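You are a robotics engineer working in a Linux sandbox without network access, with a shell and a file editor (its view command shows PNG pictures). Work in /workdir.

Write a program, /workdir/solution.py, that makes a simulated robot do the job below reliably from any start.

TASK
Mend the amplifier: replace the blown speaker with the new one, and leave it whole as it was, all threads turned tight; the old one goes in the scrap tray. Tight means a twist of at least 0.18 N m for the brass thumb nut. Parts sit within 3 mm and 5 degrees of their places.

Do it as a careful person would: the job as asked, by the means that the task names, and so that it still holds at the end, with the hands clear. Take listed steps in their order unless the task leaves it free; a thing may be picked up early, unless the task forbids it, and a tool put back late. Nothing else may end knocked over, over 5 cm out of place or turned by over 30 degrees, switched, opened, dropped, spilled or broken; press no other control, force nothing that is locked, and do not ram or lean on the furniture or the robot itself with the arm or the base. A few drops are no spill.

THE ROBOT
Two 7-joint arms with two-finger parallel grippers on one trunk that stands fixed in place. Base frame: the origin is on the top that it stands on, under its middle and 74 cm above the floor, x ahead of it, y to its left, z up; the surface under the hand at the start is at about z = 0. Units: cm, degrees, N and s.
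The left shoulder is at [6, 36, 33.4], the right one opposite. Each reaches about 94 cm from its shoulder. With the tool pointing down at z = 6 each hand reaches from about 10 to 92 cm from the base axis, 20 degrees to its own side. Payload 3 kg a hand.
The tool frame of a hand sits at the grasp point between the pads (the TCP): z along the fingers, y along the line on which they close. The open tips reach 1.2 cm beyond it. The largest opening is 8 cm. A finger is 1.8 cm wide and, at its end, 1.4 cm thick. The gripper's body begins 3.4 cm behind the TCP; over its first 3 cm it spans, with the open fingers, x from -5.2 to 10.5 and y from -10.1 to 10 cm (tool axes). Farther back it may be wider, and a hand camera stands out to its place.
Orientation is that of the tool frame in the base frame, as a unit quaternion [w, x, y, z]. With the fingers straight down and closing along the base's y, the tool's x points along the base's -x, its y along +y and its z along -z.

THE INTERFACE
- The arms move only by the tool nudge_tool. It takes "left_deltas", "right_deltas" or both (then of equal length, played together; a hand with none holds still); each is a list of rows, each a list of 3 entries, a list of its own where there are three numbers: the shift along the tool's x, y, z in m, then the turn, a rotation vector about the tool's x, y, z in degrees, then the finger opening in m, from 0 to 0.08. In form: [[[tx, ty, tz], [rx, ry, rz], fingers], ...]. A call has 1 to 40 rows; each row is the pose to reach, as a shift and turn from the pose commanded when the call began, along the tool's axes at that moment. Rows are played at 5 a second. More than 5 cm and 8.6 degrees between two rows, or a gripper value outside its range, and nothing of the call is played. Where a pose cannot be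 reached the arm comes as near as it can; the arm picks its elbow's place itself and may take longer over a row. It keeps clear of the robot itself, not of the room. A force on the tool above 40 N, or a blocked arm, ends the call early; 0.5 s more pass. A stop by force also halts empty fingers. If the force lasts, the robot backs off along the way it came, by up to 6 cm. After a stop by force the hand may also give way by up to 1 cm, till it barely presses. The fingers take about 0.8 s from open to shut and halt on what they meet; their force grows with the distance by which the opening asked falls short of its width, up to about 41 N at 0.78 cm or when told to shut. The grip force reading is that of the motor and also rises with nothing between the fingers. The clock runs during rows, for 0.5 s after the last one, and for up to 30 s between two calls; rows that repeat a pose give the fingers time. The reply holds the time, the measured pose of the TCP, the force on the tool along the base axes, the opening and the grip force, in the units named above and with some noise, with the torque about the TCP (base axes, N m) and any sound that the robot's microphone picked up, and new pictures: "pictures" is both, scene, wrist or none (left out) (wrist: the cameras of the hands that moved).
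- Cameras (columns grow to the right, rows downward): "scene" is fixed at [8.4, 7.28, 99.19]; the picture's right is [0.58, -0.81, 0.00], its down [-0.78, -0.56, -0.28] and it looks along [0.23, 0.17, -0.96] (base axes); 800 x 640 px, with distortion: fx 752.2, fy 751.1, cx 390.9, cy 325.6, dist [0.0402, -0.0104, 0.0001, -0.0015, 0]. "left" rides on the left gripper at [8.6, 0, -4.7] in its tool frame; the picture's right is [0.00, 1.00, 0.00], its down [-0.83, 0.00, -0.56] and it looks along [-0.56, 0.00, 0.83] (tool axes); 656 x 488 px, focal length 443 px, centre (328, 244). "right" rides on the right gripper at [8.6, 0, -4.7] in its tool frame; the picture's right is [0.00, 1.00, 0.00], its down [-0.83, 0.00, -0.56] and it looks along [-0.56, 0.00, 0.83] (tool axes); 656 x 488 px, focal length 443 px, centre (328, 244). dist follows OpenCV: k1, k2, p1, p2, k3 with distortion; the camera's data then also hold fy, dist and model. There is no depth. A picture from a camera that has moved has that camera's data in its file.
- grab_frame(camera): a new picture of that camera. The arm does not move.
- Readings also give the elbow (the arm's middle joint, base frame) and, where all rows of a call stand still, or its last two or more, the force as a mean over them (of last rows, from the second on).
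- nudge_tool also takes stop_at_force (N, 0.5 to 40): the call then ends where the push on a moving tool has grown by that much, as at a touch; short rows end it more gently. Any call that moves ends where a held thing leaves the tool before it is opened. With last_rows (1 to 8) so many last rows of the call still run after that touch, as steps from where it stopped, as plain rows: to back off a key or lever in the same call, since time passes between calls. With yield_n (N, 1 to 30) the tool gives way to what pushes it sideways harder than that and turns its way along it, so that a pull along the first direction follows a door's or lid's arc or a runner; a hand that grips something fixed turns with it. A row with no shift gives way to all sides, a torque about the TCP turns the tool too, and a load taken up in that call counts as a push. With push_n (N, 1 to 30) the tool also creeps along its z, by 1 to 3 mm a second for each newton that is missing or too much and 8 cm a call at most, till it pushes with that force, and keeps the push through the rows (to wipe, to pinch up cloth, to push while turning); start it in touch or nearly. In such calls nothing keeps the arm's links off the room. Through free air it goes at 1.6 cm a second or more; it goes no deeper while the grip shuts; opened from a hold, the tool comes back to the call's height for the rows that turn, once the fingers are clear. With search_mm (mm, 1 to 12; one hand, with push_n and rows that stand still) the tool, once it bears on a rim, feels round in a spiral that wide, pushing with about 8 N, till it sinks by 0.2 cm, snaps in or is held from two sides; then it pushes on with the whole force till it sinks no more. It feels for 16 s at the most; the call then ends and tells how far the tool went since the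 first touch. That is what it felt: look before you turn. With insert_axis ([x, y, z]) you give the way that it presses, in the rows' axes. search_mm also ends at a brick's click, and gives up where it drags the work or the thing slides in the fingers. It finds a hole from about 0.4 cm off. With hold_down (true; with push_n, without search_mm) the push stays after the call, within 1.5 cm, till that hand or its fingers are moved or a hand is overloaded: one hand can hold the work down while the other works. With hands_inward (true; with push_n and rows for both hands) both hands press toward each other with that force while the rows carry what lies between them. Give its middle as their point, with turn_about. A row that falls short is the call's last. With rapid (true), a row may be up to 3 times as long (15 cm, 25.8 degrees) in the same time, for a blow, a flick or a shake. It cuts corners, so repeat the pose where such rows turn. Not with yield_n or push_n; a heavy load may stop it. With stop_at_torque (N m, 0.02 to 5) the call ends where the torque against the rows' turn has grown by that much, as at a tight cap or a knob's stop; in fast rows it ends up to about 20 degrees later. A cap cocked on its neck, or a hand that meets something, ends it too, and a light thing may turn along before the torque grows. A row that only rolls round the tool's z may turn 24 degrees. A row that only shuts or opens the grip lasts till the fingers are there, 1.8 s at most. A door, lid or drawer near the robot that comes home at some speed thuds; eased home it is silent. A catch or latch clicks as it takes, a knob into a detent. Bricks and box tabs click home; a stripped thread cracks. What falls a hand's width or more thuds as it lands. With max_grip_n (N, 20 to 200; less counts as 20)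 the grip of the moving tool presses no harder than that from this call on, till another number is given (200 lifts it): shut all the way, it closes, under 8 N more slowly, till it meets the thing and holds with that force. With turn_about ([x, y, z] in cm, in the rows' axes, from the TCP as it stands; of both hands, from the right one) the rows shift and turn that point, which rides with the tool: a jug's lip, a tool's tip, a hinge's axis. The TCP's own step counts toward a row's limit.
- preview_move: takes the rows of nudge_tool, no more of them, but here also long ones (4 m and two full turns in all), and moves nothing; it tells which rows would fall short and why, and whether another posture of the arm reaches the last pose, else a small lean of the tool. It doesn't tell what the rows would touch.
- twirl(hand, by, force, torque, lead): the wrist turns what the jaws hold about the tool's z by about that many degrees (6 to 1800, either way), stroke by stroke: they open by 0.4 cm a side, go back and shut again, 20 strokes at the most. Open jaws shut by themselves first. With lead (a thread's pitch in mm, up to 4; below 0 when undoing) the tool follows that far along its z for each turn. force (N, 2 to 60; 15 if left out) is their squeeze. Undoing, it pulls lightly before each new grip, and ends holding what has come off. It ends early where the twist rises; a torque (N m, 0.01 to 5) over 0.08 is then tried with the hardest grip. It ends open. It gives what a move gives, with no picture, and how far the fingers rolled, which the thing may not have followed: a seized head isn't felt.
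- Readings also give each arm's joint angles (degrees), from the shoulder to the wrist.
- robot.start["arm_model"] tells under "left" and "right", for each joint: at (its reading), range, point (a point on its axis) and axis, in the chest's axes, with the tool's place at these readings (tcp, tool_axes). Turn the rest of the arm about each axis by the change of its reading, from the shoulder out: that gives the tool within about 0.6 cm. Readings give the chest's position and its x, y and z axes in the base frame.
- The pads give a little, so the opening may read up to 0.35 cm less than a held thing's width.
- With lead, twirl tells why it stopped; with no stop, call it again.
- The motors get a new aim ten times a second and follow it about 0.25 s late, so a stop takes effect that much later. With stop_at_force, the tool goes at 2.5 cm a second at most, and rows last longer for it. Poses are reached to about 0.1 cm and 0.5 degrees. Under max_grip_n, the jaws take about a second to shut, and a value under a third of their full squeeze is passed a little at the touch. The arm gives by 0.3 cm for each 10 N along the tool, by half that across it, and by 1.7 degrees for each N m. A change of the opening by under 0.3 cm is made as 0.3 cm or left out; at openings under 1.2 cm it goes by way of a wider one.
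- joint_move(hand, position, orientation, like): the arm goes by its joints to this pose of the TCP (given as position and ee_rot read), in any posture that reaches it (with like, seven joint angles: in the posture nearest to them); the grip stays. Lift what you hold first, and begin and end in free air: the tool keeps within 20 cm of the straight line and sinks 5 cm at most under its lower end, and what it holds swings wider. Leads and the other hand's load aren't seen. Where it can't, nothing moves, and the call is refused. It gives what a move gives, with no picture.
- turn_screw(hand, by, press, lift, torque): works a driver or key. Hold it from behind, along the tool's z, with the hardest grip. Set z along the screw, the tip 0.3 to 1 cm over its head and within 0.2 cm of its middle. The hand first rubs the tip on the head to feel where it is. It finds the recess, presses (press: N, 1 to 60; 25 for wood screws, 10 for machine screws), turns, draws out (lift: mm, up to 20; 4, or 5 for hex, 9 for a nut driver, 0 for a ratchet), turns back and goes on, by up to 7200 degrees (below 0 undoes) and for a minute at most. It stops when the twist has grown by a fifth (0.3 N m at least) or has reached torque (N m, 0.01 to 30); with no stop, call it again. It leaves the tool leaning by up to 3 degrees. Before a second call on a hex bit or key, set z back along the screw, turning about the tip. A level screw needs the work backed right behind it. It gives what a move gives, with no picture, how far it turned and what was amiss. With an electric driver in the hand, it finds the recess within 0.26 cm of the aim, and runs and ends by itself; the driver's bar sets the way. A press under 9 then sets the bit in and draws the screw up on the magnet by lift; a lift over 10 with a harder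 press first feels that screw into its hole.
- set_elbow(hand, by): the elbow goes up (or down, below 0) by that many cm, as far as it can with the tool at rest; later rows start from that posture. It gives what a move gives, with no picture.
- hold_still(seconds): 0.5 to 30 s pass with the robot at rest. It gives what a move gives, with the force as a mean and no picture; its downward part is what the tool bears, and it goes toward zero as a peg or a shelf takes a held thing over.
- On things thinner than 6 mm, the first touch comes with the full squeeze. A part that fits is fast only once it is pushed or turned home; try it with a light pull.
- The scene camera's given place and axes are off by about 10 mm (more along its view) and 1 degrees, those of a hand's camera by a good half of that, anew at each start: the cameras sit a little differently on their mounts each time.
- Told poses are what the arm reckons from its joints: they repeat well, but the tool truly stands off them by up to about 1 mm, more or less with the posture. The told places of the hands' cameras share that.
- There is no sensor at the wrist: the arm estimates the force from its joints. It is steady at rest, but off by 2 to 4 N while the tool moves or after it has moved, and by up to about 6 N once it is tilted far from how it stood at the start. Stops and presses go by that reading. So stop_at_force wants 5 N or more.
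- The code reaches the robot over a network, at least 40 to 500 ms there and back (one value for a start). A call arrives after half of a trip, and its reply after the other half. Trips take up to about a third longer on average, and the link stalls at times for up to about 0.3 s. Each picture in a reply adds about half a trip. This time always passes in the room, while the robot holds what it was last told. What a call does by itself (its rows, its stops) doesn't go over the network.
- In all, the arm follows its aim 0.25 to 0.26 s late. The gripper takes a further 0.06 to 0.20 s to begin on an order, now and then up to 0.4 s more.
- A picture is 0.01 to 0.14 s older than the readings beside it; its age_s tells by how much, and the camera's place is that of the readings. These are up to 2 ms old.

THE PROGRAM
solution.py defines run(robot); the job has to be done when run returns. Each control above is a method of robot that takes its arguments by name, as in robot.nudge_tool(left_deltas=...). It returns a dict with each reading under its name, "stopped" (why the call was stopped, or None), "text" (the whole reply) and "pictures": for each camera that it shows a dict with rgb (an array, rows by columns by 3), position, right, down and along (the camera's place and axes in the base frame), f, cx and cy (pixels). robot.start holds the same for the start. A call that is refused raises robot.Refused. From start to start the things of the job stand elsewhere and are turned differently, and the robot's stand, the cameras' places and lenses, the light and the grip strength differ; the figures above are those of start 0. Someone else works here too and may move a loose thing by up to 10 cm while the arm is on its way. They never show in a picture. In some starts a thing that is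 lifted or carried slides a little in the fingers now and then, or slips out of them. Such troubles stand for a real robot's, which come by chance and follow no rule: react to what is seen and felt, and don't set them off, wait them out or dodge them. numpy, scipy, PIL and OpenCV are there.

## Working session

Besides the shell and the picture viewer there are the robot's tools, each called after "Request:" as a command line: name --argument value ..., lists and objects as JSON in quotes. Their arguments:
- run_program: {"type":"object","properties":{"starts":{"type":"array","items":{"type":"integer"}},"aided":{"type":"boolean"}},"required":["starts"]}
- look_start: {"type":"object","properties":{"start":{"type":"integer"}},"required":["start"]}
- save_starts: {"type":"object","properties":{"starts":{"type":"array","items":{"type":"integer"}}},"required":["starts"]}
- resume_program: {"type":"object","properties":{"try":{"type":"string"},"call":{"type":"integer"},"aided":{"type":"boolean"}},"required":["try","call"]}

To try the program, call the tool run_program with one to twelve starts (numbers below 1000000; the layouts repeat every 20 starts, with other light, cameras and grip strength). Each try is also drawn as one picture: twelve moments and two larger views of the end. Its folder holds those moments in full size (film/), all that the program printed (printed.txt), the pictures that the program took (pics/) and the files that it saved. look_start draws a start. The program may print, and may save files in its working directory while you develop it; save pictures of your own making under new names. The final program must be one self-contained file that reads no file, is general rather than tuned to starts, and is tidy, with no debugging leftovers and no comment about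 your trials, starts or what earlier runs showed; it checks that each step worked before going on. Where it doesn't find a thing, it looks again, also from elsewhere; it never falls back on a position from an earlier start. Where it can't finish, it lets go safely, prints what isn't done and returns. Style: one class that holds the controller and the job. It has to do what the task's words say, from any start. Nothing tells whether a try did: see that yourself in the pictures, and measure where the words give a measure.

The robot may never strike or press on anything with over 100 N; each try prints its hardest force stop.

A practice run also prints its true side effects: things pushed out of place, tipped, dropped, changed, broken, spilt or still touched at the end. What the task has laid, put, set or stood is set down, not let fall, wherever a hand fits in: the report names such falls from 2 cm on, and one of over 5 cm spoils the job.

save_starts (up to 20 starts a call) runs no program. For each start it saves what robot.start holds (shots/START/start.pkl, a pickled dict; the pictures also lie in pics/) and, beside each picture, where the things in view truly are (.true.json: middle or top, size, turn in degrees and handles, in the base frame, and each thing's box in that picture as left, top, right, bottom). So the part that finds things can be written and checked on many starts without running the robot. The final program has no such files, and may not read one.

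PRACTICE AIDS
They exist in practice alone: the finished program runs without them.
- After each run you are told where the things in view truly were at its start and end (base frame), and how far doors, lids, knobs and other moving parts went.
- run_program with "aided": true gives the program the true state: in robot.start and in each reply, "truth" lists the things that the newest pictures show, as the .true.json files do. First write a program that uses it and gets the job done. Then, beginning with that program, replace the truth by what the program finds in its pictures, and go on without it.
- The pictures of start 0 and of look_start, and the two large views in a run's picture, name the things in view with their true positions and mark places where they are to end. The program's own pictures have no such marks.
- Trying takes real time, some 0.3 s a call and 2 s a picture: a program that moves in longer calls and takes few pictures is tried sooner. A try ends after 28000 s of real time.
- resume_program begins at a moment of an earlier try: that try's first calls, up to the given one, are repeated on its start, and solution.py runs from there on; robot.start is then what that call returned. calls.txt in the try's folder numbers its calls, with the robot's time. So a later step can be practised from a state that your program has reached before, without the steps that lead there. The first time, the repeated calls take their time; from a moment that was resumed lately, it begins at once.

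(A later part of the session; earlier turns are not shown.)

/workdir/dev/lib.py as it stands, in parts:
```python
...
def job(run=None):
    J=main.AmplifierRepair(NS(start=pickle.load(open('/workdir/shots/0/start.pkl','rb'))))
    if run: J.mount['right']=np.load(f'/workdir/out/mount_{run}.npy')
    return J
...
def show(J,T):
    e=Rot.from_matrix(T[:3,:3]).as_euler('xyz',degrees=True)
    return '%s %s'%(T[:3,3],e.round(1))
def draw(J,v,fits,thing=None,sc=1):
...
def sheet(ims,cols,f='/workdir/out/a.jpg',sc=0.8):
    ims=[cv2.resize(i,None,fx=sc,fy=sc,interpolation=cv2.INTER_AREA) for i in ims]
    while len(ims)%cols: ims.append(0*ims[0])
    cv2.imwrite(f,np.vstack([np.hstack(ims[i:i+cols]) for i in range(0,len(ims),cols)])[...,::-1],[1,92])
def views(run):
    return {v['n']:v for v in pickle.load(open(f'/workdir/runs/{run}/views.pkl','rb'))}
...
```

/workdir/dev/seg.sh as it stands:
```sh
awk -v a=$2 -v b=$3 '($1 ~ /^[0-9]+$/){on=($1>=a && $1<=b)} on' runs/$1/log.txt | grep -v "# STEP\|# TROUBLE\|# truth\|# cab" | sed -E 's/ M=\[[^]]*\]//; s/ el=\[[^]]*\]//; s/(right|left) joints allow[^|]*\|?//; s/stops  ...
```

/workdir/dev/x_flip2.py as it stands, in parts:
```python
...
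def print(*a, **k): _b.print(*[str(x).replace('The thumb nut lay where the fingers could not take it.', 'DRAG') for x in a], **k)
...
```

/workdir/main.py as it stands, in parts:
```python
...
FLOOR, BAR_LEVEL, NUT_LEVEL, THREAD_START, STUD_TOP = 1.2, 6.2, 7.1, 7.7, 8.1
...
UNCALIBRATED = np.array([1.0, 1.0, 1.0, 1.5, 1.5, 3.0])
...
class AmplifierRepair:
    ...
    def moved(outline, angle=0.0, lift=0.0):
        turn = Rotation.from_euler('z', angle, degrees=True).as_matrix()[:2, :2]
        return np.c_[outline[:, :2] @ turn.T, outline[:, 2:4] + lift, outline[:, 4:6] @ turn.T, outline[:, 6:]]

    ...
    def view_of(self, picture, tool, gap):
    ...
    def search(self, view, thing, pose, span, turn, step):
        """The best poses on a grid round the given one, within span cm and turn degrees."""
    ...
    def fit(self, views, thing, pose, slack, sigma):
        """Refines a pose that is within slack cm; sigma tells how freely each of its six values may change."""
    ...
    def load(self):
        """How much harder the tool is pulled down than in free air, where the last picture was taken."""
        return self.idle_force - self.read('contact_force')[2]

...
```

```bash
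cd /workdir/dev; cat > t_round.py <<'EOF'
from lib import *
from main import *
J=job(); V=views('053_start11'); v=load(J,V[7]); J.mount={}; v=J.view_of(dict(V[7]['pic'],rgb=cv2.imdecode(V[7]['png'],1)),V[7]['tool'],8)
whole = NS(**vars(J.cabinet)); whole.sketch = np.vstack([whole.sketch, J.moved(J.bar.sketch[::2], lift=BAR_LEVEL)])
g=V[7]['poses']['cab']; print(g[:3,3])
ims=[]
for r in J.search(v,whole,g,20,180,0.8):
    p=J.search(v,whole,r,0.8,2,0.8/3)[0]; f=J.fit([v],whole,p,0.4,UNCALIBRATED)
    print(show(J,r),show(J,p),show(J,f.pose),f.share); ims.append(draw(J,v,[(whole,f.pose)]))
sheet(ims,2)
EOF
python t_round.py; cd ..; for s in 5 23 36; do echo start $s; grep -n "40 N\|stopped" runs/053_start$s/log.txt | grep -v "stop_at_force': [5678]\b\|stop_at_torque\|stop_at_force': 1[01]" | sed -E 's/ M=\[[^]]*\]//; s/ el=\[[^]]*\]//; s/(right|left) joints allow[^|]*\|?//' | cut -c1-330; done
```

```text
[26.  31.   0.9]
[30.  19.   0.9] [0. 0. 0.] [30.27 18.73  0.9 ] [0. 0. 1.] [30.2  18.65  0.68] [ 0.1 -0.   0.2] 0.45023696682464454
[30.  22.2  0.9] [0. 0. 0.] [30.  21.4  0.9] [0. 0. 2.] [30.11 21.05 -0.57] [ 0.1 -0.2  0.3] 0.4766355140186916
[30.  16.6  0.9] [0. 0. 0.] [30.27 15.8   0.9 ] [0. 0. 2.] [30.1  15.9  -0.54] [0.5 0.1 0.3] 0.45454545454545453
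[34.  19.   0.9] [   0.    0. -180.] [34.   18.73  0.9 ] [   0.    0. -179.] [34.09 18.63 -0.53] [  -0.    -0.1 -179.8] 0.8679245283018868
start 5
274:188 t=408.6 r nudge n=17 {'stop_at_force': 12} p=[29.37, 10.57, 8.27] F=[-2.6, -2.5, 0.1] gap=0.0 g=0.1 j=[24, 26, 35, 135, -32, 20, -5]  stops so far: 1, the hardest at 40 N | stopped in row 12 (right hand): the force on the tool passed its limit at 40 N (the readings are from after the stop); the commanded pose is now the 
275:189 t=409.6 r nudge n=7 {'stop_at_force': 12} p=[29.44, 10.57, 8.22] F=[-2.0, -3.7, 1.7] gap=0.0 g=0.0 j=[24, 26, 34, 135, -32, 20, -5]  stops so far: 1, the hardest at 40 N | stopped in row 2 (right hand): the force on the tool changed by as much as was asked; the commanded pose now lies on the row's line, as far along as t
278:190 t=410.9 r nudge n=4 {} p=[29.39, 10.59, 19.97] F=[-2.1, -2.0, -1.1] gap=0.0 g=0.0 j=[7, 8, 56, 137, -6, 33, -23]  stops so far: 1, the hardest at 40 N
279:191 t=413.3 r nudge n=9 {} p=[31.58, 14.29, 26.15] F=[-0.3, 1.7, -0.9] gap=0.0 g=0.1 j=[31, 36, 42, 86, -16, 101, 15]  stops so far: 1, the hardest at 40 N
280:192 t=414.1 r nudge n=1 {'pictures': 'wrist'} p=[31.6, 14.29, 26.13] F=[-0.2, 1.7, -0.8] gap=0.0 g=0.1 j=[31, 36, 42, 86, -16, 101, 15]  stops so far: 1, the hardest at 40 N
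283:193 t=416.7 r nudge n=8 {} p=[34.58, 18.96, 26.22] F=[-1.3, -0.2, -0.3] gap=0.0 g=0.0 j=[26, 33, 35, 90, 11, 80, 57]  stops so far: 1, the hardest at 40 N
284:194 t=417.5 r nudge n=1 {'pictures': 'wrist'} p=[34.56, 18.95, 26.23] F=[-1.4, -0.3, -0.3] gap=0.0 g=0.1 j=[26, 33, 36, 90, 11, 80, 57]  stops so far: 1, the hardest at 40 N
289:195 t=426.2 r nudge n=17 {} p=[29.29, 10.28, 12.15] F=[-1.1, -1.0, 1.5] gap=0.0 g=0.1 j=[15, 21, 44, 137, -26, 23, -10]  stops so far: 1, the hardest at 40 N
290:196 t=430.1 r nudge n=17 {'stop_at_force': 12} p=[29.44, 10.2, 5.54] F=[-0.7, -2.4, 1.0] gap=0.0 g=0.1 j=[26, 30, 31, 134, -38, 18, -2]  stops so far: 1, the hardest at 40 N
292:198 t=436.2 r nudge n=16 {'push_n': 8.0} p=[32.26, 9.94, 4.63] F=[-5.4, 2.3, 5.1] gap=0.0 g=0.1 j=[24, 32, 30, 132, -38, 18, -4]  stops so far: 1, the hardest at 40 N
293:199 t=437.2 r nudge n=2 {} p=[32.33, 9.72, 10.37] F=[-2.4, -1.5, -1.5] gap=0.0 g=0.1 j=[16, 24, 40, 135, -29, 23, -11]  stops so far: 1, the hardest at 40 N
296:200 t=438.6 r nudge n=4 {} p=[32.35, 9.81, 20.02] F=[-2.6, -2.1, 0.1] gap=0.0 g=0.0 j=[2, 10, 57, 135, -8, 34, -25]  stops so far: 1, the hardest at 40 N
297:201 t=440.9 r nudge n=9 {} p=[31.55, 14.2, 26.16] F=[-0.8, -0.2, -1.4] gap=0.0 g=0.1 j=[30, 36, 43, 86, -16, 101, 16]  stops so far: 1, the hardest at 40 N
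298:202 t=441.7 r nudge n=1 {'pictures': 'wrist'} p=[31.55, 14.21, 26.15] F=[-0.9, -0.2, -1.3] gap=0.0 g=0.0 j=[30, 36, 43, 86, -16, 101, 16]  stops so far: 1, the hardest at 40 N
301:203 t=444.4 r nudge n=8 {} p=[34.56, 18.93, 26.13] F=[1.3, -1.8, 0.0] gap=0.0 g=0.0 j=[24, 33, 38, 91, 9, 80, 57]  stops so far: 1, the hardest at 40 N
302:204 t=445.1 r nudge n=1 {'pictures': 'wrist'} p=[34.56, 18.95, 26.16] F=[1.1, -2.0, 0.0] gap=0.0 g=0.1 j=[24, 33, 38, 91, 9, 80, 57]  stops so far: 1, the hardest at 40 N
307:205 t=453.3 r nudge n=17 {} p=[31.38, 10.28, 12.26] F=[-0.1, -1.4, 1.9] gap=0.0 g=0.1 j=[12, 23, 46, 135, -29, 26, -10]  stops so far: 1, the hardest at 40 N
308:206 t=457.2 r nudge n=17 {'stop_at_force': 12} p=[31.46, 10.2, 5.55] F=[-1.8, -0.7, -1.5] gap=0.0 g=0.1 j=[22, 32, 34, 132, -39, 19, -2]  stops so far: 1, the hardest at 40 N
310:208 t=461.2 r nudge n=5 {'push_n': 5.5} p=[32.42, 10.04, 4.64] F=[-2.6, -1.3, 5.6] gap=0.0 g=0.3 j=[22, 33, 32, 131, -41, 19, -2]  stops so far: 1, the hardest at 40 N
311:209 t=462.4 r nudge n=3 {} p=[32.4, 9.92, 10.49] F=[-1.6, -0.3, 0.5] gap=0.0 g=0.1 j=[14, 25, 42, 134, -32, 24, -9]  stops so far: 1, the hardest at 40 N
314:210 t=463.7 r nudge n=4 {} p=[32.43, 10.01, 20.01] F=[0.1, -1.3, -1.0] gap=0.0 g=0.1 j=[0, 11, 59, 135, -11, 34, -23]  stops so far: 1, the hardest at 40 N
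315:211 t=465.5 r nudge n=6 {} p=[31.45, 14.41, 26.15] F=[-0.2, 0.3, -0.2] gap=0.0 g=0.0 j=[32, 35, 46, 88, -30, 102, -6]  stops so far: 1, the hardest at 40 N
316:212 t=466.2 r nudge n=1 {'pictures': 'wrist'} p=[31.41, 14.43, 26.11] F=[0.4, -0.2, -0.6] gap=0.0 g=0.0 j=[32, 35, 46, 88, -30, 102, -7]  stops so far: 1, the hardest at 40 N
319:213 t=469.6 r nudge n=12 {} p=[34.51, 18.95, 26.25] F=[0.6, -0.8, -0.6] gap=0.0 g=0.1 j=[24, 33, 38, 91, 10, 80, 57]  stops so far: 1, the hardest at 40 N
320:214 t=470.4 r nudge n=1 {'pictures': 'wrist'} p=[34.51, 18.94, 26.22] F=[0.7, -0.8, -0.5] gap=0.0 g=0.1 j=[24, 33, 38, 91, 10, 80, 57]  stops so far: 1, the hardest at 40 N
325:215 t=476.3 r nudge n=6 {} p=[32.14, 11.78, 12.19] F=[-1.1, -0.3, -0.9] gap=0.0 g=0.1 j=[27, 24, 33, 125, -12, 40, 53]  stops so far: 1, the hardest at 40 N
326:216 t=480.3 r nudge n=17 {'stop_at_force': 12} p=[32.29, 11.79, 5.53] F=[-1.9, -0.3, 0.1] gap=0.0 g=0.1 j=[31, 33, 28, 123, -18, 34, 56]  stops so far: 1, the hardest at 40 N
328:218 t=484.9 r nudge n=8 {'push_n': 7.1} p=[33.12, 12.87, 4.57] F=[-3.0, -3.1, 8.6] gap=0.03 g=0.9 j=[33, 36, 26, 120, -18, 35, 57]  stops so far: 1, the hardest at 40 N
329:219 t=486.1 r nudge n=3 {} p=[33.11, 12.85, 10.23] F=[-1.8, -0.7, -1.2] gap=0.0 g=0.0 j=[30, 28, 30, 121, -14, 40, 54]  stops so far: 1, the hardest at 40 N
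332:220 t=487.4 r nudge n=4 {} p=[33.04, 12.9, 20.05] F=[-1.8, -1.3, -2.0] gap=0.0 g=0.0 j=[26, 17, 35, 120, -6, 51, 50]  stops so far: 1, the hardest at 40 N
333:221 t=489.2 r nudge n=6 {} p=[36.34, 10.02, 26.15] F=[-1.4, -1.6, -0.4] gap=0.0 g=0.1 j=[17, 21, 35, 105, 14, 79, 47]  stops so far: 1, the hardest at 40 N
334:222 t=489.9 r nudge n=1 {'pictures': 'wrist'} p=[36.33, 10.04, 26.14] F=[-1.4, -1.5, -0.4] gap=0.0 g=0.0 j=[17, 21, 35, 105, 14, 79, 47]  stops so far: 1, the hardest at 40 N
337:223 t=491.8 r nudge n=4 {} p=[34.58, 18.96, 26.16] F=[1.2, -1.9, 1.5] gap=0.0 g=0.1 j=[26, 33, 35, 90, 11, 80, 56]  stops so far: 1, the hardest at 40 N
338:224 t=492.6 r nudge n=1 {'pictures': 'wrist'} p=[34.44, 18.99, 26.14] F=[1.0, -1.8, 1.1] gap=0.0 g=0.1 j=[26, 32, 35, 91, 11, 80, 56]  stops so far: 1, the hardest at 40 N
343:225 t=499.7 r nudge n=6 {} p=[32.84, 12.23, 12.25] F=[-2.1, -0.1, 0.2] gap=0.0 g=0.1 j=[33, 23, 27, 124, -6, 38, 63]  stops so far: 1, the hardest at 40 N
344:226 t=503.6 r nudge n=17 {'stop_at_force': 12} p=[32.83, 12.05, 5.51] F=[-0.7, 0.7, 1.4] gap=0.0 g=0.1 j=[35, 32, 24, 123, -12, 32, 66]  stops so far: 1, the hardest at 40 N
346:228 t=510.3 r nudge n=19 {'push_n': 8.4} p=[35.18, 14.53, 4.21] F=[0.0, -2.1, 1.5] gap=0.0 g=0.2 j=[37, 37, 22, 116, -14, 34, 67]  stops so far: 2, the hardest at 40 N | stopped in row 19 (right hand): the force on the tool passed its limit at 40 N (the readings are from after the stop); the commanded pose is now the measure
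347:229 t=511.5 r nudge n=3 {} p=[35.16, 14.49, 10.19] F=[-3.2, -0.8, 0.3] gap=0.0 g=0.1 j=[34, 30, 25, 117, -10, 40, 65]  stops so far: 2, the hardest at 40 N
350:230 t=512.8 r nudge n=4 {} p=[35.19, 14.56, 20.11] F=[0.9, -0.5, 1.0] gap=0.0 g=0.0 j=[32, 19, 28, 116, -4, 51, 62]  stops so far: 2, the hardest at 40 N
351:231 t=514.2 r nudge n=4 {} p=[37.1, 11.04, 26.19] F=[-1.4, -0.3, -0.4] gap=0.0 g=0.1 j=[21, 23, 31, 102, 15, 80, 46]  stops so far: 2, the hardest at 40 N
352:232 t=514.9 r nudge n=1 {'pictures': 'wrist'} p=[37.11, 11.06, 26.19] F=[-1.3, -0.5, -0.5] gap=0.0 g=0.0 j=[21, 23, 31, 102, 15, 80, 46]  stops so far: 2, the hardest at 40 N
356:233 t=520.6 r nudge n=5 {} p=[44.59, 18.9, 34.13] F=[-0.8, -1.7, 2.0] gap=0.0 g=0.1 j=[25, 29, 28, 83, 21, 78, 74]  stops so far: 2, the hardest at 40 N
357:234 t=521.4 r nudge n=1 {'pictures': 'wrist'} p=[44.6, 18.9, 34.08] F=[-0.4, -1.6, 1.1] gap=0.0 g=0.1 j=[25, 29, 28, 83, 21, 78, 74]  stops so far: 2, the hardest at 40 N
361:235 t=527.3 r nudge n=5 {} p=[33.86, 16.65, 26.06] F=[0.3, -1.7, 1.1] gap=0.0 g=0.0 j=[25, 17, 31, 112, 30, 59, 68]  stops so far: 2, the hardest at 40 N
362:236 t=528.0 r nudge n=1 {'pictures': 'wrist'} p=[33.86, 16.66, 26.06] F=[0.0, -1.6, 1.4] gap=0.0 g=0.1 j=[25, 17, 31, 112, 30, 60, 68]  stops so far: 2, the hardest at 40 N
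367:237 t=535.6 r nudge n=27 {} p=[34.11, 12.55, 12.26] F=[-1.9, -1.7, 1.5] gap=2.59 g=0.1 j=[14, 30, 46, 123, -34, 40, -63]  stops so far: 2, the hardest at 40 N
368:238 t=536.8 r nudge n=3 {'stop_at_force': 12} p=[34.04, 12.55, 11.28] F=[-0.8, -1.0, 0.9] gap=2.59 g=0.2 j=[14, 31, 45, 123, -36, 39, -62]  stops so far: 2, the hardest at 40 N
369:239 t=537.5 r nudge n=1 {'pictures': 'wrist'} p=[34.05, 12.54, 11.28] F=[-0.8, -0.8, 1.3] gap=2.59 g=0.0 j=[14, 31, 45, 123, -36, 39, -62]  stops so far: 2, the hardest at 40 N
372:241 t=542.3 r nudge n=1 {} p=[34.03, 12.48, 5.33] F=[-1.9, -0.8, -0.7] gap=1.13 g=34.2 j=[20, 38, 38, 122, -42, 34, -58]  stops so far: 2, the hardest at 40 N
373:242 t=544.3 r nudge n=7 {'stop_at_force': 14} p=[34.04, 12.46, 8.11] F=[-0.9, -0.5, -0.8] gap=1.13 g=34.5 j=[17, 35, 41, 123, -39, 36, -60]  stops so far: 2, the hardest at 40 N
374:243 t=545.2 r nudge n=2 {} p=[33.99, 12.5, 13.38] F=[-1.2, 0.4, 0.2] gap=1.13 g=33.7 j=[11, 29, 49, 124, -33, 41, -64]  stops so far: 2, the hardest at 40 N
375:244 t=547.1 r nudge n=6 {} p=[26.03, -4.97, 13.32] F=[-1.1, -0.7, -0.4] gap=1.13 g=34.0 j=[-1, -12, 63, 161, 25, 27, -130]  stops so far: 2, the hardest at 40 N
376:245 t=550.7 r nudge n=15 {'stop_at_force': 12} p=[25.94, -5.01, 7.65] F=[-2.0, -1.6, -0.8] gap=1.13 g=34.2 j=[-1, 11, 50, 160, -30, 16, -91]  stops so far: 2, the hardest at 40 N
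377:246 t=551.5 r nudge n=1 {'pictures': 'wrist'} p=[25.97, -5.03, 7.63] F=[-2.1, -2.1, -0.8] gap=1.13 g=34.3 j=[-1, 11, 50, 160, -30, 16, -91]  stops so far: 2, the hardest at 40 N
382:249 t=557.3 r nudge n=1 {} p=[25.93, -5.08, 4.1] F=[-1.1, -2.9, -0.7] gap=2.35 g=0.2 j=[13, 19, 33, 156, -49, 13, -78]  stops so far: 2, the hardest at 40 N
383:250 t=559.0 r nudge n=5 {} p=[26.0, -5.03, 10.06] F=[-1.9, -0.6, 0.3] gap=2.35 g=0.1 j=[-16, 2, 71, 162, -6, 18, -109]  stops so far: 2, the hardest at 40 N
384:251 t=559.8 r nudge n=1 {'pictures': 'wrist'} p=[26.0, -5.0, 10.06] F=[-1.9, -0.6, 0.3] gap=2.35 g=0.0 j=[-16, 2, 71, 162, -6, 18, -109]  stops so far: 2, the hardest at 40 N
387:252 t=564.9 r nudge n=1 {} p=[26.06, -5.05, 12.21] F=[-2.0, -2.1, -1.7] gap=0.0 g=24.0 j=[-10, -10, 72, 161, 25, 25, -132]  stops so far: 2, the hardest at 40 N
388:253 t=569.8 r nudge n=22 {} p=[25.87, -4.99, 12.21] F=[-2.7, -1.1, 0.3] gap=0.0 g=23.7 j=[-22, -39, 91, 156, 64, 45, 14]  stops so far: 2, the hardest at 40 N
389:254 t=572.2 r nudge n=9 {} p=[25.84, -5.05, 38.06] F=[-1.6, -1.6, -0.6] gap=0.0 g=23.6 j=[-5, -55, 47, 141, 37, 84, 23]  stops so far: 2, the hardest at 40 N
390:255 t=574.6 r joint n=0 {'hand': 'right', 'position': [25.84, -5.05, 38.06], 'orientation': [np.float64(5.3726628412824397e-17), np.float64(-0.4797185449863642), np.float64(0.8774224282500224), np.float64(2.937428903045882e-17)], 'like': [57.334042718045424, -20.0, 0.0, 141.3, 0.0, 80.0, -0.0]} p=[25.85, -5.04, 38.04] F=[-3.
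391:256 t=577.1 r nudge n=9 {} p=[25.88, -4.99, 12.17] F=[-1.6, -1.2, 0.6] gap=0.0 g=23.6 j=[42, -4, 16, 162, 3, 22, 55]  stops so far: 2, the hardest at 40 N
392:257 t=581.1 r nudge n=17 {'stop_at_force': 12} p=[25.93, -5.06, 5.67] F=[-1.7, 0.5, 0.5] gap=0.0 g=24.1 j=[45, 11, 9, 160, -13, 9, 67]  stops so far: 2, the hardest at 40 N
394:259 t=586.5 r nudge n=11 {'push_n': 7.5} p=[25.8, -6.98, 4.76] F=[-5.0, -1.9, 6.4] gap=0.0 g=24.4 j=[43, 11, 9, 163, -13, 6, 65]  stops so far: 2, the hardest at 40 N
395:260 t=587.7 r nudge n=3 {} p=[25.84, -7.04, 10.63] F=[-1.2, -0.3, -0.7] gap=0.0 g=24.0 j=[38, -3, 18, 165, 4, 18, 53]  stops so far: 2, the hardest at 40 N
398:261 t=589.1 r nudge n=4 {} p=[25.84, -6.96, 20.01] F=[-1.3, -1.8, -0.6] gap=0.0 g=24.3 j=[41, -22, 16, 163, 10, 39, 48]  stops so far: 2, the hardest at 40 N
399:262 t=590.6 r nudge n=5 {} p=[30.4, -5.01, 26.22] F=[0.4, -1.5, -1.5] gap=0.0 g=24.8 j=[39, -6, 3, 136, 23, 78, 31]  stops so far: 2, the hardest at 40 N
400:263 t=591.4 r nudge n=1 {'pictures': 'wrist'} p=[30.38, -5.0, 26.15] F=[0.2, -1.6, -1.5] gap=0.0 g=24.0 j=[39, -6, 3, 136, 23, 78, 31]  stops so far: 2, the hardest at 40 N
404:264 t=598.7 r nudge n=12 {} p=[25.14, -6.3, 12.17] F=[-3.4, -0.1, 0.6] gap=0.0 g=24.0 j=[47, -6, 11, 165, 4, 21, -6]  stops so far: 2, the hardest at 40 N
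405:265 t=603.3 r nudge n=20 {'stop_at_force': 12} p=[25.22, -6.35, 4.28] F=[-4.2, -0.4, -0.1] gap=0.0 g=24.2 j=[49, 12, 5, 162, -10, 6, 4]  stops so far: 2, the hardest at 40 N
407:267 t=606.9 r nudge n=10 {'push_n': 6.9} p=[25.21, -6.28, 3.34] F=[-2.0, -0.1, 1.7] gap=0.0 g=0.1 j=[52, 15, 2, 161, -12, 4, 6]  stops so far: 3, the hardest at 40 N | stopped in row 3 (right hand): the force on the tool passed its limit at 40 N (the readings are from after the stop); the commanded pose is now the measured o
408:268 t=608.0 r nudge n=3 {} p=[25.19, -6.28, 9.37] F=[-1.7, -0.4, -0.9] gap=0.0 g=0.0 j=[46, 0, 11, 164, -1, 16, -2]  stops so far: 3, the hardest at 40 N
411:269 t=609.4 r nudge n=4 {} p=[25.1, -6.34, 19.96] F=[-2.8, 0.6, -1.5] gap=0.0 g=0.1 j=[48, -21, 10, 163, 6, 38, -7]  stops so far: 3, the hardest at 40 N
412:270 t=610.9 r nudge n=5 {} p=[27.82, -2.97, 26.2] F=[0.3, -0.6, -0.3] gap=0.0 g=0.0 j=[46, 0, 12, 127, -2, 87, -2]  stops so far: 3, the hardest at 40 N
413:271 t=611.7 r nudge n=1 {'pictures': 'wrist'} p=[27.83, -2.94, 26.21] F=[0.3, -1.0, -0.5] gap=0.0 g=0.1 j=[46, 0, 12, 127, -2, 87, -2]  stops so far: 3, the hardest at 40 N
417:272 t=619.8 r nudge n=11 {} p=[25.59, -6.91, 12.19] F=[-2.0, -0.9, -0.3] gap=0.0 g=0.1 j=[42, -5, 14, 162, 16, 28, 42]  stops so far: 3, the hardest at 40 N
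418:273 t=624.4 r nudge n=20 {'stop_at_force': 12} p=[25.67, -6.96, 4.39] F=[-1.0, -0.5, 0.5] gap=0.0 g=0.1 j=[42, 12, 14, 160, 14, 12, 41]  stops so far: 3, the hardest at 40 N
420:275 t=629.7 r nudge n=11 {'push_n': 7.5} p=[26.41, -5.08, 3.39] F=[0.6, -3.6, 8.5] gap=0.05 g=1.3 j=[45, 16, 11, 156, 12, 13, 44]  stops so far: 3, the hardest at 40 N
421:276 t=630.9 r nudge n=3 {} p=[26.29, -5.07, 9.15] F=[0.0, 0.1, -1.3] gap=0.0 g=0.0 j=[44, 4, 12, 158, 13, 23, 44]  stops so far: 3, the hardest at 40 N
424:277 t=632.2 r nudge n=4 {} p=[26.32, -5.08, 19.97] F=[-2.2, -2.8, -1.0] gap=0.0 g=0.0 j=[43, -16, 12, 157, 13, 44, 45]  stops so far: 3, the hardest at 40 N
425:278 t=633.7 r nudge n=4 {} p=[30.02, -6.93, 26.22] F=[-1.4, -0.8, -0.5] gap=0.0 g=0.1 j=[39, -8, 1, 138, 22, 78, 30]  stops so far: 3, the hardest at 40 N
426:279 t=634.4 r nudge n=1 {'pictures': 'wrist'} p=[30.02, -6.93, 26.22] F=[-1.1, -0.3, -0.6] gap=0.0 g=0.0 j=[39, -8, 1, 138, 22, 79, 30]  stops so far: 3, the hardest at 40 N
< truncated lines 89-668 >
....5 j=[18, 30, 42, 121, -32, 40, -89]  stops so far: 1, the hardest at 40 N
650:411 t=992.1 r nudge n=7 {} p=[26.01, -4.06, 12.15] F=[-1.0, 1.9, -0.4] gap=2.45 g=37.6 j=[-8, -7, 70, 160, 16, 22, -153]  stops so far: 1, the hardest at 40 N
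651:412 t=995.8 r nudge n=15 {'stop_at_force': 12} p=[25.98, -4.01, 6.4] F=[-0.7, -0.5, 1.6] gap=2.45 g=37.7 j=[6, 15, 43, 157, -42, 16, -112]  stops so far: 1, the hardest at 40 N
652:413 t=996.8 r nudge n=1 {'pictures': 'wrist'} p=[25.99, -4.03, 6.4] F=[-0.5, -0.5, 1.7] gap=2.45 g=37.9 j=[5, 15, 43, 157, -42, 16, -112]  stops so far: 1, the hardest at 40 N
657:416 t=1003.0 r nudge n=1 {} p=[26.03, -4.1, 2.94] F=[-2.0, 1.9, 2.3] gap=3.64 g=0.0 j=[16, 22, 30, 153, -57, 13, -100]  stops so far: 1, the hardest at 40 N
658:417 t=1004.7 r nudge n=5 {} p=[26.03, -4.11, 8.93] F=[-0.5, 0.8, 0.8] gap=3.64 g=0.1 j=[-6, 9, 58, 159, -26, 17, -124]  stops so far: 1, the hardest at 40 N
659:418 t=1005.6 r nudge n=1 {'pictures': 'wrist'} p=[26.02, -4.1, 8.95] F=[-0.3, 0.6, 0.7] gap=3.64 g=0.0 j=[-6, 9, 58, 159, -26, 17, -124]  stops so far: 1, the hardest at 40 N
662:419 t=1006.9 r nudge n=2 {} p=[26.0, -4.13, 12.21] F=[-1.2, 0.9, 0.3] gap=3.64 g=0.0 j=[-11, -8, 74, 160, 20, 23, -156]  stops so far: 1, the hardest at 40 N
663:420 t=1012.2 r nudge n=23 {} p=[26.19, -4.06, 12.18] F=[-1.6, 1.0, 2.3] gap=3.64 g=0.1 j=[-23, -40, 92, 155, 64, 45, -6]  stops so far: 1, the hardest at 40 N
664:421 t=1014.7 r nudge n=9 {} p=[26.24, -4.17, 38.11] F=[-1.1, 1.0, 0.5] gap=3.64 g=0.1 j=[-6, -54, 49, 140, 38, 84, 2]  stops so far: 1, the hardest at 40 N
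665:422 t=1017.4 r joint n=0 {'hand': 'right', 'position': [26.24, -4.17, 38.11], 'orientation': [np.float64(5.367692454955698e-17), np.float64(-0.4812002453795768), np.float64(0.8766107025622235), np.float64(2.946501701265098e-17)], 'like': [57.52764261613029, -20.0, 0.0, 139.9, 0.0, 80.0, -0.0]} p=[26.2, -4.16, 38.1] F=[-1.4, 
666:423 t=1019.9 r nudge n=9 {} p=[26.22, -4.08, 12.2] F=[-1.2, 0.7, 3.5] gap=3.64 g=0.1 j=[47, -2, 11, 160, 2, 22, 36]  stops so far: 1, the hardest at 40 N
667:424 t=1022.6 r nudge n=10 {'stop_at_force': 12} p=[26.16, -4.09, 8.47] F=[-2.7, 0.9, 2.8] gap=3.64 g=0.0 j=[47, 5, 10, 160, -5, 15, 41]  stops so far: 1, the hardest at 40 N
668:425 t=1023.6 r nudge n=1 {'pictures': 'wrist'} p=[26.17, -4.08, 8.49] F=[-2.7, 0.9, 2.8] gap=3.64 g=0.1 j=[47, 5, 10, 160, -5, 15, 41]  stops so far: 1, the hardest at 40 N
672:427 t=1028.8 r nudge n=1 {} p=[26.05, -4.18, 2.42] F=[-1.9, 0.7, 2.4] gap=2.48 g=37.7 j=[51, 18, 4, 157, -13, 4, 47]  stops so far: 1, the hardest at 40 N
673:428 t=1030.9 r nudge n=7 {'stop_at_force': 14} p=[26.04, -4.14, 5.22] F=[-1.1, 1.4, -1.3] gap=2.48 g=37.9 j=[47, 12, 8, 159, -10, 9, 45]  stops so far: 1, the hardest at 40 N
674:429 t=1032.2 r nudge n=3 {} p=[25.97, -4.21, 11.59] F=[-1.2, 1.2, -0.1] gap=2.48 g=37.9 j=[44, -2, 15, 161, 2, 21, 36]  stops so far: 1, the hardest at 40 N
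675:430 t=1033.2 r nudge n=1 {} p=[26.09, -4.01, 11.65] F=[-1.0, -0.9, -1.1] gap=2.48 g=37.9 j=[43, -2, 15, 160, 2, 21, 36]  stops so far: 1, the hardest at 40 N
676:431 t=1036.8 r nudge n=15 {'stop_at_force': 12} p=[26.12, -4.14, 5.93] F=[-1.2, 1.3, 2.6] gap=2.48 g=37.6 j=[45, 11, 10, 159, -10, 10, 44]  stops so far: 1, the hardest at 40 N
677:432 t=1037.8 r nudge n=1 {'pictures': 'wrist'} p=[26.12, -4.16, 5.94] F=[-1.1, 1.3, 2.7] gap=2.48 g=37.6 j=[45, 11, 10, 159, -10, 10, 44]  stops so far: 1, the hardest at 40 N
682:435 t=1043.7 r nudge n=1 {} p=[26.06, -4.1, 2.39] F=[-1.3, 1.3, 2.7] gap=3.67 g=0.2 j=[50, 19, 4, 157, -14, 4, 48]  stops so far: 1, the hardest at 40 N
683:436 t=1045.6 r nudge n=5 {} p=[26.01, -4.1, 8.35] F=[-1.1, 0.5, 1.3] gap=3.67 g=0.0 j=[43, 5, 14, 160, -4, 14, 41]  stops so far: 1, the hardest at 40 N
684:437 t=1046.5 r nudge n=1 {'pictures': 'wrist'} p=[26.01, -4.09, 8.34] F=[-1.1, 0.5, 1.5] gap=3.67 g=0.1 j=[43, 6, 14, 160, -4, 14, 41]  stops so far: 1, the hardest at 40 N
690:438 t=1047.8 r nudge n=2 {} p=[26.01, -4.09, 12.28] F=[-1.3, 0.9, 0.8] gap=3.67 g=0.2 j=[42, -3, 16, 161, 3, 22, 36]  stops so far: 1, the hardest at 40 N
691:439 t=1048.7 r nudge n=1 {} p=[26.11, -4.13, 12.17] F=[-0.9, 1.5, 1.1] gap=3.67 g=0.0 j=[42, -3, 16, 161, 1, 22, 37]  stops so far: 1, the hardest at 40 N
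692:440 t=1051.4 r nudge n=10 {'stop_at_force': 12} p=[26.05, -4.08, 8.44] F=[-1.5, 1.3, 3.7] gap=3.67 g=0.1 j=[42, 5, 15, 160, -6, 16, 42]  stops so far: 1, the hardest at 40 N
693:441 t=1052.3 r nudge n=1 {'pictures': 'wrist'} p=[26.05, -4.08, 8.45] F=[-1.5, 1.4, 3.7] gap=3.67 g=0.1 j=[42, 5, 15, 160, -6, 16, 42]  stops so far: 1, the hardest at 40 N
697:443 t=1057.7 r nudge n=1 {} p=[26.04, -4.09, 2.47] F=[-0.9, -0.3, 2.6] gap=2.48 g=39.9 j=[48, 18, 5, 157, -16, 5, 50]  stops so far: 1, the hardest at 40 N
698:444 t=1059.8 r nudge n=7 {'stop_at_force': 14} p=[26.04, -4.15, 5.21] F=[-2.6, 0.1, 0.0] gap=2.48 g=39.5 j=[44, 12, 11, 158, -12, 10, 46]  stops so far: 1, the hardest at 40 N
700:445 t=1061.0 r nudge n=3 {} p=[25.95, -4.19, 11.73] F=[-0.1, 0.9, -0.3] gap=2.48 g=39.5 j=[40, -2, 19, 160, 2, 22, 36]  stops so far: 1, the hardest at 40 N
701:446 t=1064.0 r nudge n=11 {} p=[33.0, 10.52, 11.64] F=[-1.5, 0.2, 0.2] gap=2.48 g=39.7 j=[39, 20, 20, 130, -13, 32, -21]  stops so far: 1, the hardest at 40 N
702:447 t=1065.9 r nudge n=6 {'stop_at_force': 12} p=[32.93, 10.45, 9.54] F=[0.1, 0.1, 2.8] gap=2.48 g=39.7 j=[39, 23, 19, 129, -15, 30, -20]  stops so far: 1, the hardest at 40 N
703:448 t=1067.0 r nudge n=1 {} p=[32.91, 10.44, 9.49] F=[0.0, 0.4, 3.3] gap=3.1 g=0.1 j=[39, 23, 19, 129, -15, 30, -20]  stops so far: 1, the hardest at 40 N
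704:449 t=1068.1 r nudge n=1 {} p=[32.91, 10.44, 9.49] F=[-0.2, 0.3, 3.3] gap=1.48 g=0.1 j=[39, 23, 19, 129, -15, 30, -20]  stops so far: 1, the hardest at 40 N
707:450 t=1069.7 r nudge n=4 {} p=[32.83, 10.42, 20.08] F=[-1.1, 1.9, 0.7] gap=1.48 g=0.1 j=[36, 9, 24, 129, -6, 43, -26]  stops so far: 1, the hardest at 40 N
708:451 t=1071.4 r nudge n=5 {} p=[33.03, 14.97, 26.2] F=[-0.6, 0.4, 0.3] gap=1.48 g=0.0 j=[49, 31, 22, 86, -22, 98, -15]  stops so far: 1, the hardest at 40 N
709:452 t=1072.3 r nudge n=1 {'pictures': 'wrist'} p=[32.98, 15.01, 26.18] F=[-0.6, 0.7, 1.0] gap=1.48 g=0.1 j=[49, 31, 22, 86, -22, 98, -15]  stops so far: 1, the hardest at 40 N
712:453 t=1075.9 r nudge n=12 {} p=[34.36, 18.76, 26.16] F=[-0.9, -0.1, 0.0] gap=1.48 g=0.1 j=[42, 29, 15, 90, 21, 83, 50]  stops so far: 1, the hardest at 40 N
713:454 t=1076.8 r nudge n=1 {'pictures': 'wrist'} p=[34.34, 18.75, 26.17] F=[-0.7, 0.0, 0.0] gap=1.48 g=0.1 j=[42, 29, 15, 90, 21, 83, 50]  stops so far: 1, the hardest at 40 N
721:455 t=1083.4 r nudge n=6 {} p=[33.01, 11.63, 12.24] F=[-0.2, 0.3, 1.5] gap=0.0 g=30.5 j=[50, 20, 10, 125, 4, 38, 54]  stops so far: 1, the hardest at 40 N
722:456 t=1087.5 r nudge n=17 {'stop_at_force': 12} p=[33.05, 11.53, 5.54] F=[-0.4, 1.2, 3.3] gap=0.0 g=31.0 j=[52, 29, 7, 124, 5, 31, 53]  stops so far: 1, the hardest at 40 N
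724:458 t=1094.4 r nudge n=17 {'push_n': 10.3} p=[34.94, 14.18, 4.57] F=[-4.0, -4.1, 11.7] gap=0.0 g=30.7 j=[53, 34, 6, 117, 4, 33, 54]  stops so far: 1, the hardest at 40 N
725:459 t=1095.7 r nudge n=3 {} p=[34.91, 14.15, 10.22] F=[-1.8, 1.3, 0.0] gap=0.0 g=31.2 j=[52, 27, 7, 118, 4, 39, 54]  stops so far: 1, the hardest at 40 N
728:460 t=1097.3 r nudge n=4 {} p=[34.88, 14.18, 19.94] F=[-0.5, 1.5, 1.3] gap=0.0 g=30.9 j=[51, 16, 8, 117, 5, 50, 55]  stops so far: 1, the hardest at 40 N
729:461 t=1098.9 r nudge n=4 {} p=[37.4, 10.53, 26.22] F=[-0.1, 2.4, 0.4] gap=0.0 g=31.2 j=[40, 20, 8, 102, 22, 83, 41]  stops so far: 1, the hardest at 40 N
730:462 t=1099.8 r nudge n=1 {'pictures': 'wrist'} p=[37.43, 10.53, 26.21] F=[0.0, 2.4, 0.4] gap=0.0 g=30.9 j=[40, 20, 8, 102, 22, 83, 41]  stops so far: 1, the hardest at 40 N
733:463 t=1101.7 r nudge n=3 {} p=[34.39, 18.83, 26.15] F=[-0.7, -0.3, 0.2] gap=0.0 g=30.5 j=[45, 28, 12, 91, 22, 83, 49]  stops so far: 1, the hardest at 40 N
734:464 t=1102.6 r nudge n=1 {'pictures': 'wrist'} p=[34.34, 18.76, 26.15] F=[-0.7, 0.5, 0.4] gap=0.0 g=30.8 j=[45, 28, 12, 91, 22, 83, 49]  stops so far: 1, the hardest at 40 N
739:465 t=1109.9 r nudge n=25 {} p=[34.71, 12.97, 12.24] F=[-0.7, 1.6, 2.2] gap=3.6 g=0.0 j=[31, 25, 28, 123, -20, 36, -87]  stops so far: 1, the hardest at 40 N
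740:466 t=1111.9 r nudge n=6 {'stop_at_force': 12} p=[34.77, 12.97, 10.15] F=[-1.9, 0.9, 3.0] gap=3.6 g=0.1 j=[32, 27, 27, 123, -21, 34, -86]  stops so far: 1, the hardest at 40 N
741:467 t=1112.8 r nudge n=1 {'pictures': 'wrist'} p=[34.77, 12.97, 10.16] F=[-1.5, 0.6, 3.0] gap=3.6 g=0.1 j=[32, 27, 27, 123, -21, 34, -86]  stops so far: 1, the hardest at 40 N
744:469 t=1117.8 r nudge n=1 {} p=[34.63, 12.91, 4.2] F=[-1.2, 1.5, 2.6] gap=2.41 g=36.2 j=[35, 35, 23, 121, -27, 29, -82]  stops so far: 1, the hardest at 40 N
745:470 t=1119.9 r nudge n=7 {'stop_at_force': 14} p=[34.67, 12.97, 7.04] F=[-1.1, 0.8, -0.5] gap=1.51 g=0.0 j=[33, 31, 25, 122, -25, 32, -84]  stops so far: 1, the hardest at 40 N | stopped in row 7 (right hand): the held thing left the tool; the commanded pose is now the measured one
748:471 t=1121.6 r nudge n=5 {} p=[34.62, 12.95, 20.01] F=[0.1, 1.9, 0.6] gap=1.51 g=0.1 j=[26, 16, 34, 122, -12, 46, -92]  stops so far: 1, the hardest at 40 N
749:472 t=1123.7 r nudge n=7 {} p=[30.34, 13.08, 26.18] F=[-0.3, 0.5, 1.5] gap=1.51 g=0.0 j=[37, 2, 34, 131, -49, 46, -74]  stops so far: 1, the hardest at 40 N
750:473 t=1124.7 r nudge n=1 {'pictures': 'wrist'} p=[30.36, 13.08, 26.17] F=[-0.1, 0.6, 1.5] gap=1.51 g=0.0 j=[37, 2, 34, 131, -49, 46, -74]  stops so far: 1, the hardest at 40 N
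753:474 t=1126.5 r nudge n=3 {} p=[33.02, 18.83, 26.4] F=[-2.2, 0.3, 2.1] gap=1.51 g=0.1 j=[34, 15, 35, 115, -32, 51, -93]  stops so far: 1, the hardest at 40 N
754:475 t=1127.4 r nudge n=1 {'pictures': 'wrist'} p=[33.03, 18.81, 26.4] F=[-2.4, -0.5, 1.9] gap=1.51 g=0.0 j=[34, 14, 35, 115, -32, 51, -93]  stops so far: 1, the hardest at 40 N
759:476 t=1130.9 r nudge n=6 {} p=[34.63, 13.1, 12.27] F=[-1.2, 1.0, 1.8] gap=3.6 g=0.0 j=[28, 26, 32, 123, -22, 37, -86]  stops so far: 1, the hardest at 40 N
760:477 t=1132.8 r nudge n=6 {'stop_at_force': 12} p=[34.59, 13.14, 10.18] F=[-2.0, -0.1, 3.7] gap=3.6 g=0.0 j=[29, 28, 30, 122, -24, 35, -84]  stops so far: 1, the hardest at 40 N
761:478 t=1133.8 r nudge n=1 {'pictures': 'wrist'} p=[34.61, 13.13, 10.2] F=[-1.9, -0.2, 3.8] gap=3.6 g=0.0 j=[29, 28, 30, 122, -24, 35, -84]  stops so far: 1, the hardest at 40 N
764:480 t=1139.0 r nudge n=1 {} p=[34.66, 13.13, 4.09] F=[0.2, 1.3, 2.1] gap=2.3 g=32.6 j=[33, 36, 25, 120, -30, 29, -80]  stops so far: 1, the hardest at 40 N
765:481 t=1141.2 r nudge n=7 {'stop_at_force': 14} p=[34.68, 13.09, 6.91] F=[-0.7, 0.3, -1.2] gap=2.3 g=32.9 j=[31, 32, 27, 122, -28, 32, -82]  stops so far: 1, the hardest at 40 N
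766:482 t=1142.3 r nudge n=2 {} p=[34.71, 13.14, 12.11] F=[-1.6, 1.1, 0.8] gap=2.3 g=32.8 j=[27, 26, 32, 123, -23, 37, -85]  stops so far: 1, the hardest at 40 N
767:483 t=1147.2 r nudge n=21 {} p=[26.09, -4.16, 12.16] F=[-0.3, 1.1, 0.9] gap=2.3 g=32.9 j=[28, -3, 31, 160, 4, 23, 35]  stops so far: 1, the hardest at 40 N
768:484 t=1150.9 r nudge n=15 {'stop_at_force': 12} p=[26.1, -4.06, 6.34] F=[-1.1, -0.2, 1.2] gap=2.3 g=32.6 j=[31, 11, 22, 158, -20, 12, 53]  stops so far: 1, the hardest at 40 N
769:485 t=1151.8 r nudge n=1 {'pictures': 'wrist'} p=[26.12, -4.09, 6.31] F=[-1.5, 0.3, 0.8] gap=2.3 g=32.9 j=[31, 11, 22, 158, -20, 12, 53]  stops so far: 1, the hardest at 40 N
774:488 t=1157.9 r nudge n=1 {} p=[25.92, -4.14, 2.85] F=[-1.7, 0.8, 3.4] gap=3.53 g=0.1 j=[40, 18, 11, 156, -31, 7, 61]  stops so far: 1, the hardest at 40 N
775:489 t=1159.6 r nudge n=5 {} p=[26.0, -4.11, 8.9] F=[-1.9, 1.0, -0.2] gap=3.53 g=0.0 j=[26, 5, 29, 160, -9, 16, 44]  stops so far: 1, the hardest at 40 N
776:490 t=1160.5 r nudge n=1 {'pictures': 'wrist'} p=[25.98, -4.09, 8.87] F=[-1.8, 1.3, 0.0] gap=3.53 g=0.1 j=[27, 5, 29, 160, -9, 16, 45]  stops so far: 1, the hardest at 40 N
779:491 t=1161.8 r nudge n=2 {} p=[25.89, -4.05, 12.22] F=[-0.7, 0.5, 1.0] gap=3.53 g=0.0 j=[27, -3, 32, 160, 4, 22, 35]  stops so far: 1, the hardest at 40 N
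780:492 t=1162.7 r nudge n=1 {} p=[25.98, -4.22, 12.21] F=[-1.3, 1.2, 0.6] gap=3.53 g=0.0 j=[27, -3, 32, 161, 4, 22, 34]  stops so far: 1, the hardest at 40 N
781:493 t=1165.4 r nudge n=10 {'stop_at_force': 12} p=[25.93, -4.13, 8.49] F=[-0.8, 0.5, 2.3] gap=3.53 g=0.1 j=[26, 6, 29, 160, -12, 15, 46]  stops so far: 1, the hardest at 40 N
782:494 t=1166.3 r nudge n=1 {'pictures': 'wrist'} p=[25.93, -4.13, 8.5] F=[-0.8, 0.4, 2.4] gap=3.53 g=0.1 j=[26, 6, 29, 160, -12, 15, 46]  stops so far: 1, the hardest at 40 N
786:496 t=1171.5 r nudge n=1 {} p=[25.85, -4.18, 2.41] F=[-1.3, 0.7, 4.1] gap=2.34 g=32.9 j=[40, 19, 10, 156, -33, 6, 62]  stops so far: 1, the hardest at 40 N
787:497 t=1173.6 r nudge n=7 {'stop_at_force': 14} p=[25.91, -4.17, 5.17] F=[-0.3, 0.2, 1.0] gap=2.34 g=32.4 j=[32, 13, 20, 158, -25, 10, 56]  stops so far: 1, the hardest at 40 N
788:498 t=1175.0 r nudge n=3 {} p=[25.93, -4.14, 11.58] F=[0.4, 0.7, -1.4] gap=2.34 g=32.9 j=[23, -2, 36, 161, 4, 21, 35]  stops so far: 1, the hardest at 40 N
789:499 t=1176.0 r nudge n=1 {} p=[25.99, -4.06, 11.64] F=[-0.3, 0.0, -0.5] gap=2.34 g=33.1 j=[23, -2, 36, 160, 4, 21, 35]  stops so far: 1, the hardest at 40 N
790:500 t=1179.8 r nudge n=15 {'stop_at_force': 12} p=[26.06, -4.2, 5.91] F=[-1.1, 1.4, 1.6] gap=2.34 g=33.1 j=[28, 12, 24, 158, -24, 12, 55]  stops so far: 1, the hardest at 40 N
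791:501 t=1180.7 r nudge n=1 {'pictures': 'wrist'} p=[26.07, -4.21, 5.92] F=[-1.1, 1.4, 1.6] gap=2.34 g=33.1 j=[28, 12, 24, 158, -24, 12, 55]  stops so far: 1, the hardest at 40 N
796:504 t=1186.9 r nudge n=1 {} p=[25.95, -4.06, 2.35] F=[-0.5, 0.9, 4.0] gap=3.56 g=0.0 j=[37, 20, 13, 155, -37, 7, 65]  stops so far: 1, the hardest at 40 N
797:505 t=1188.6 r nudge n=5 {} p=[25.9, -4.11, 8.4] F=[-1.8, 1.5, 0.2] gap=3.56 g=0.1 j=[20, 6, 34, 160, -13, 15, 47]  stops so far: 1, the hardest at 40 N
798:506 t=1189.5 r nudge n=1 {'pictures': 'wrist'} p=[25.9, -4.09, 8.38] F=[-1.7, 1.6, 0.2] gap=3.56 g=0.0 j=[21, 6, 34, 160, -13, 15, 47]  stops so far: 1, the hardest at 40 N
802:507 t=1192.5 r nudge n=10 {} p=[25.82, -4.07, 38.01] F=[-1.4, 0.0, 0.9] gap=3.56 g=0.1 j=[27, -37, 27, 143, 16, 72, 24]  stops so far: 1, the hardest at 40 N
803:508 t=1194.9 r nudge n=8 {} p=[40.01, -23.18, 37.9] F=[-1.1, 1.8, 1.4] gap=3.56 g=0.1 j=[10, -35, 9, 145, 6, 70, 15]  stops so far: 1, the hardest at 40 N
804:509 t=1195.8 r nudge n=1 {} p=[40.0, -23.17, 38.04] F=[-1.3, 2.4, 0.8] gap=3.56 g=0.0 j=[10, -35, 9, 145, 6, 71, 15]  stops so far: 1, the hardest at 40 N
805:510 t=1197.1 r joint n=0 {'hand': 'right', 'position': [40.0, -23.17, 38.04], 'orientation': [np.float64(6.024043316851171e-17), np.float64(-0.179264398562772), np.float64(0.9838009328151339), np.float64(1.0976778595048705e-17)], 'like': [20.6538320865168, -20.0, 0.0, 144.7, 0.0, 80.0, -0.0]} p=[39.99, -23.16, 38.06] F=[-0.6
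```

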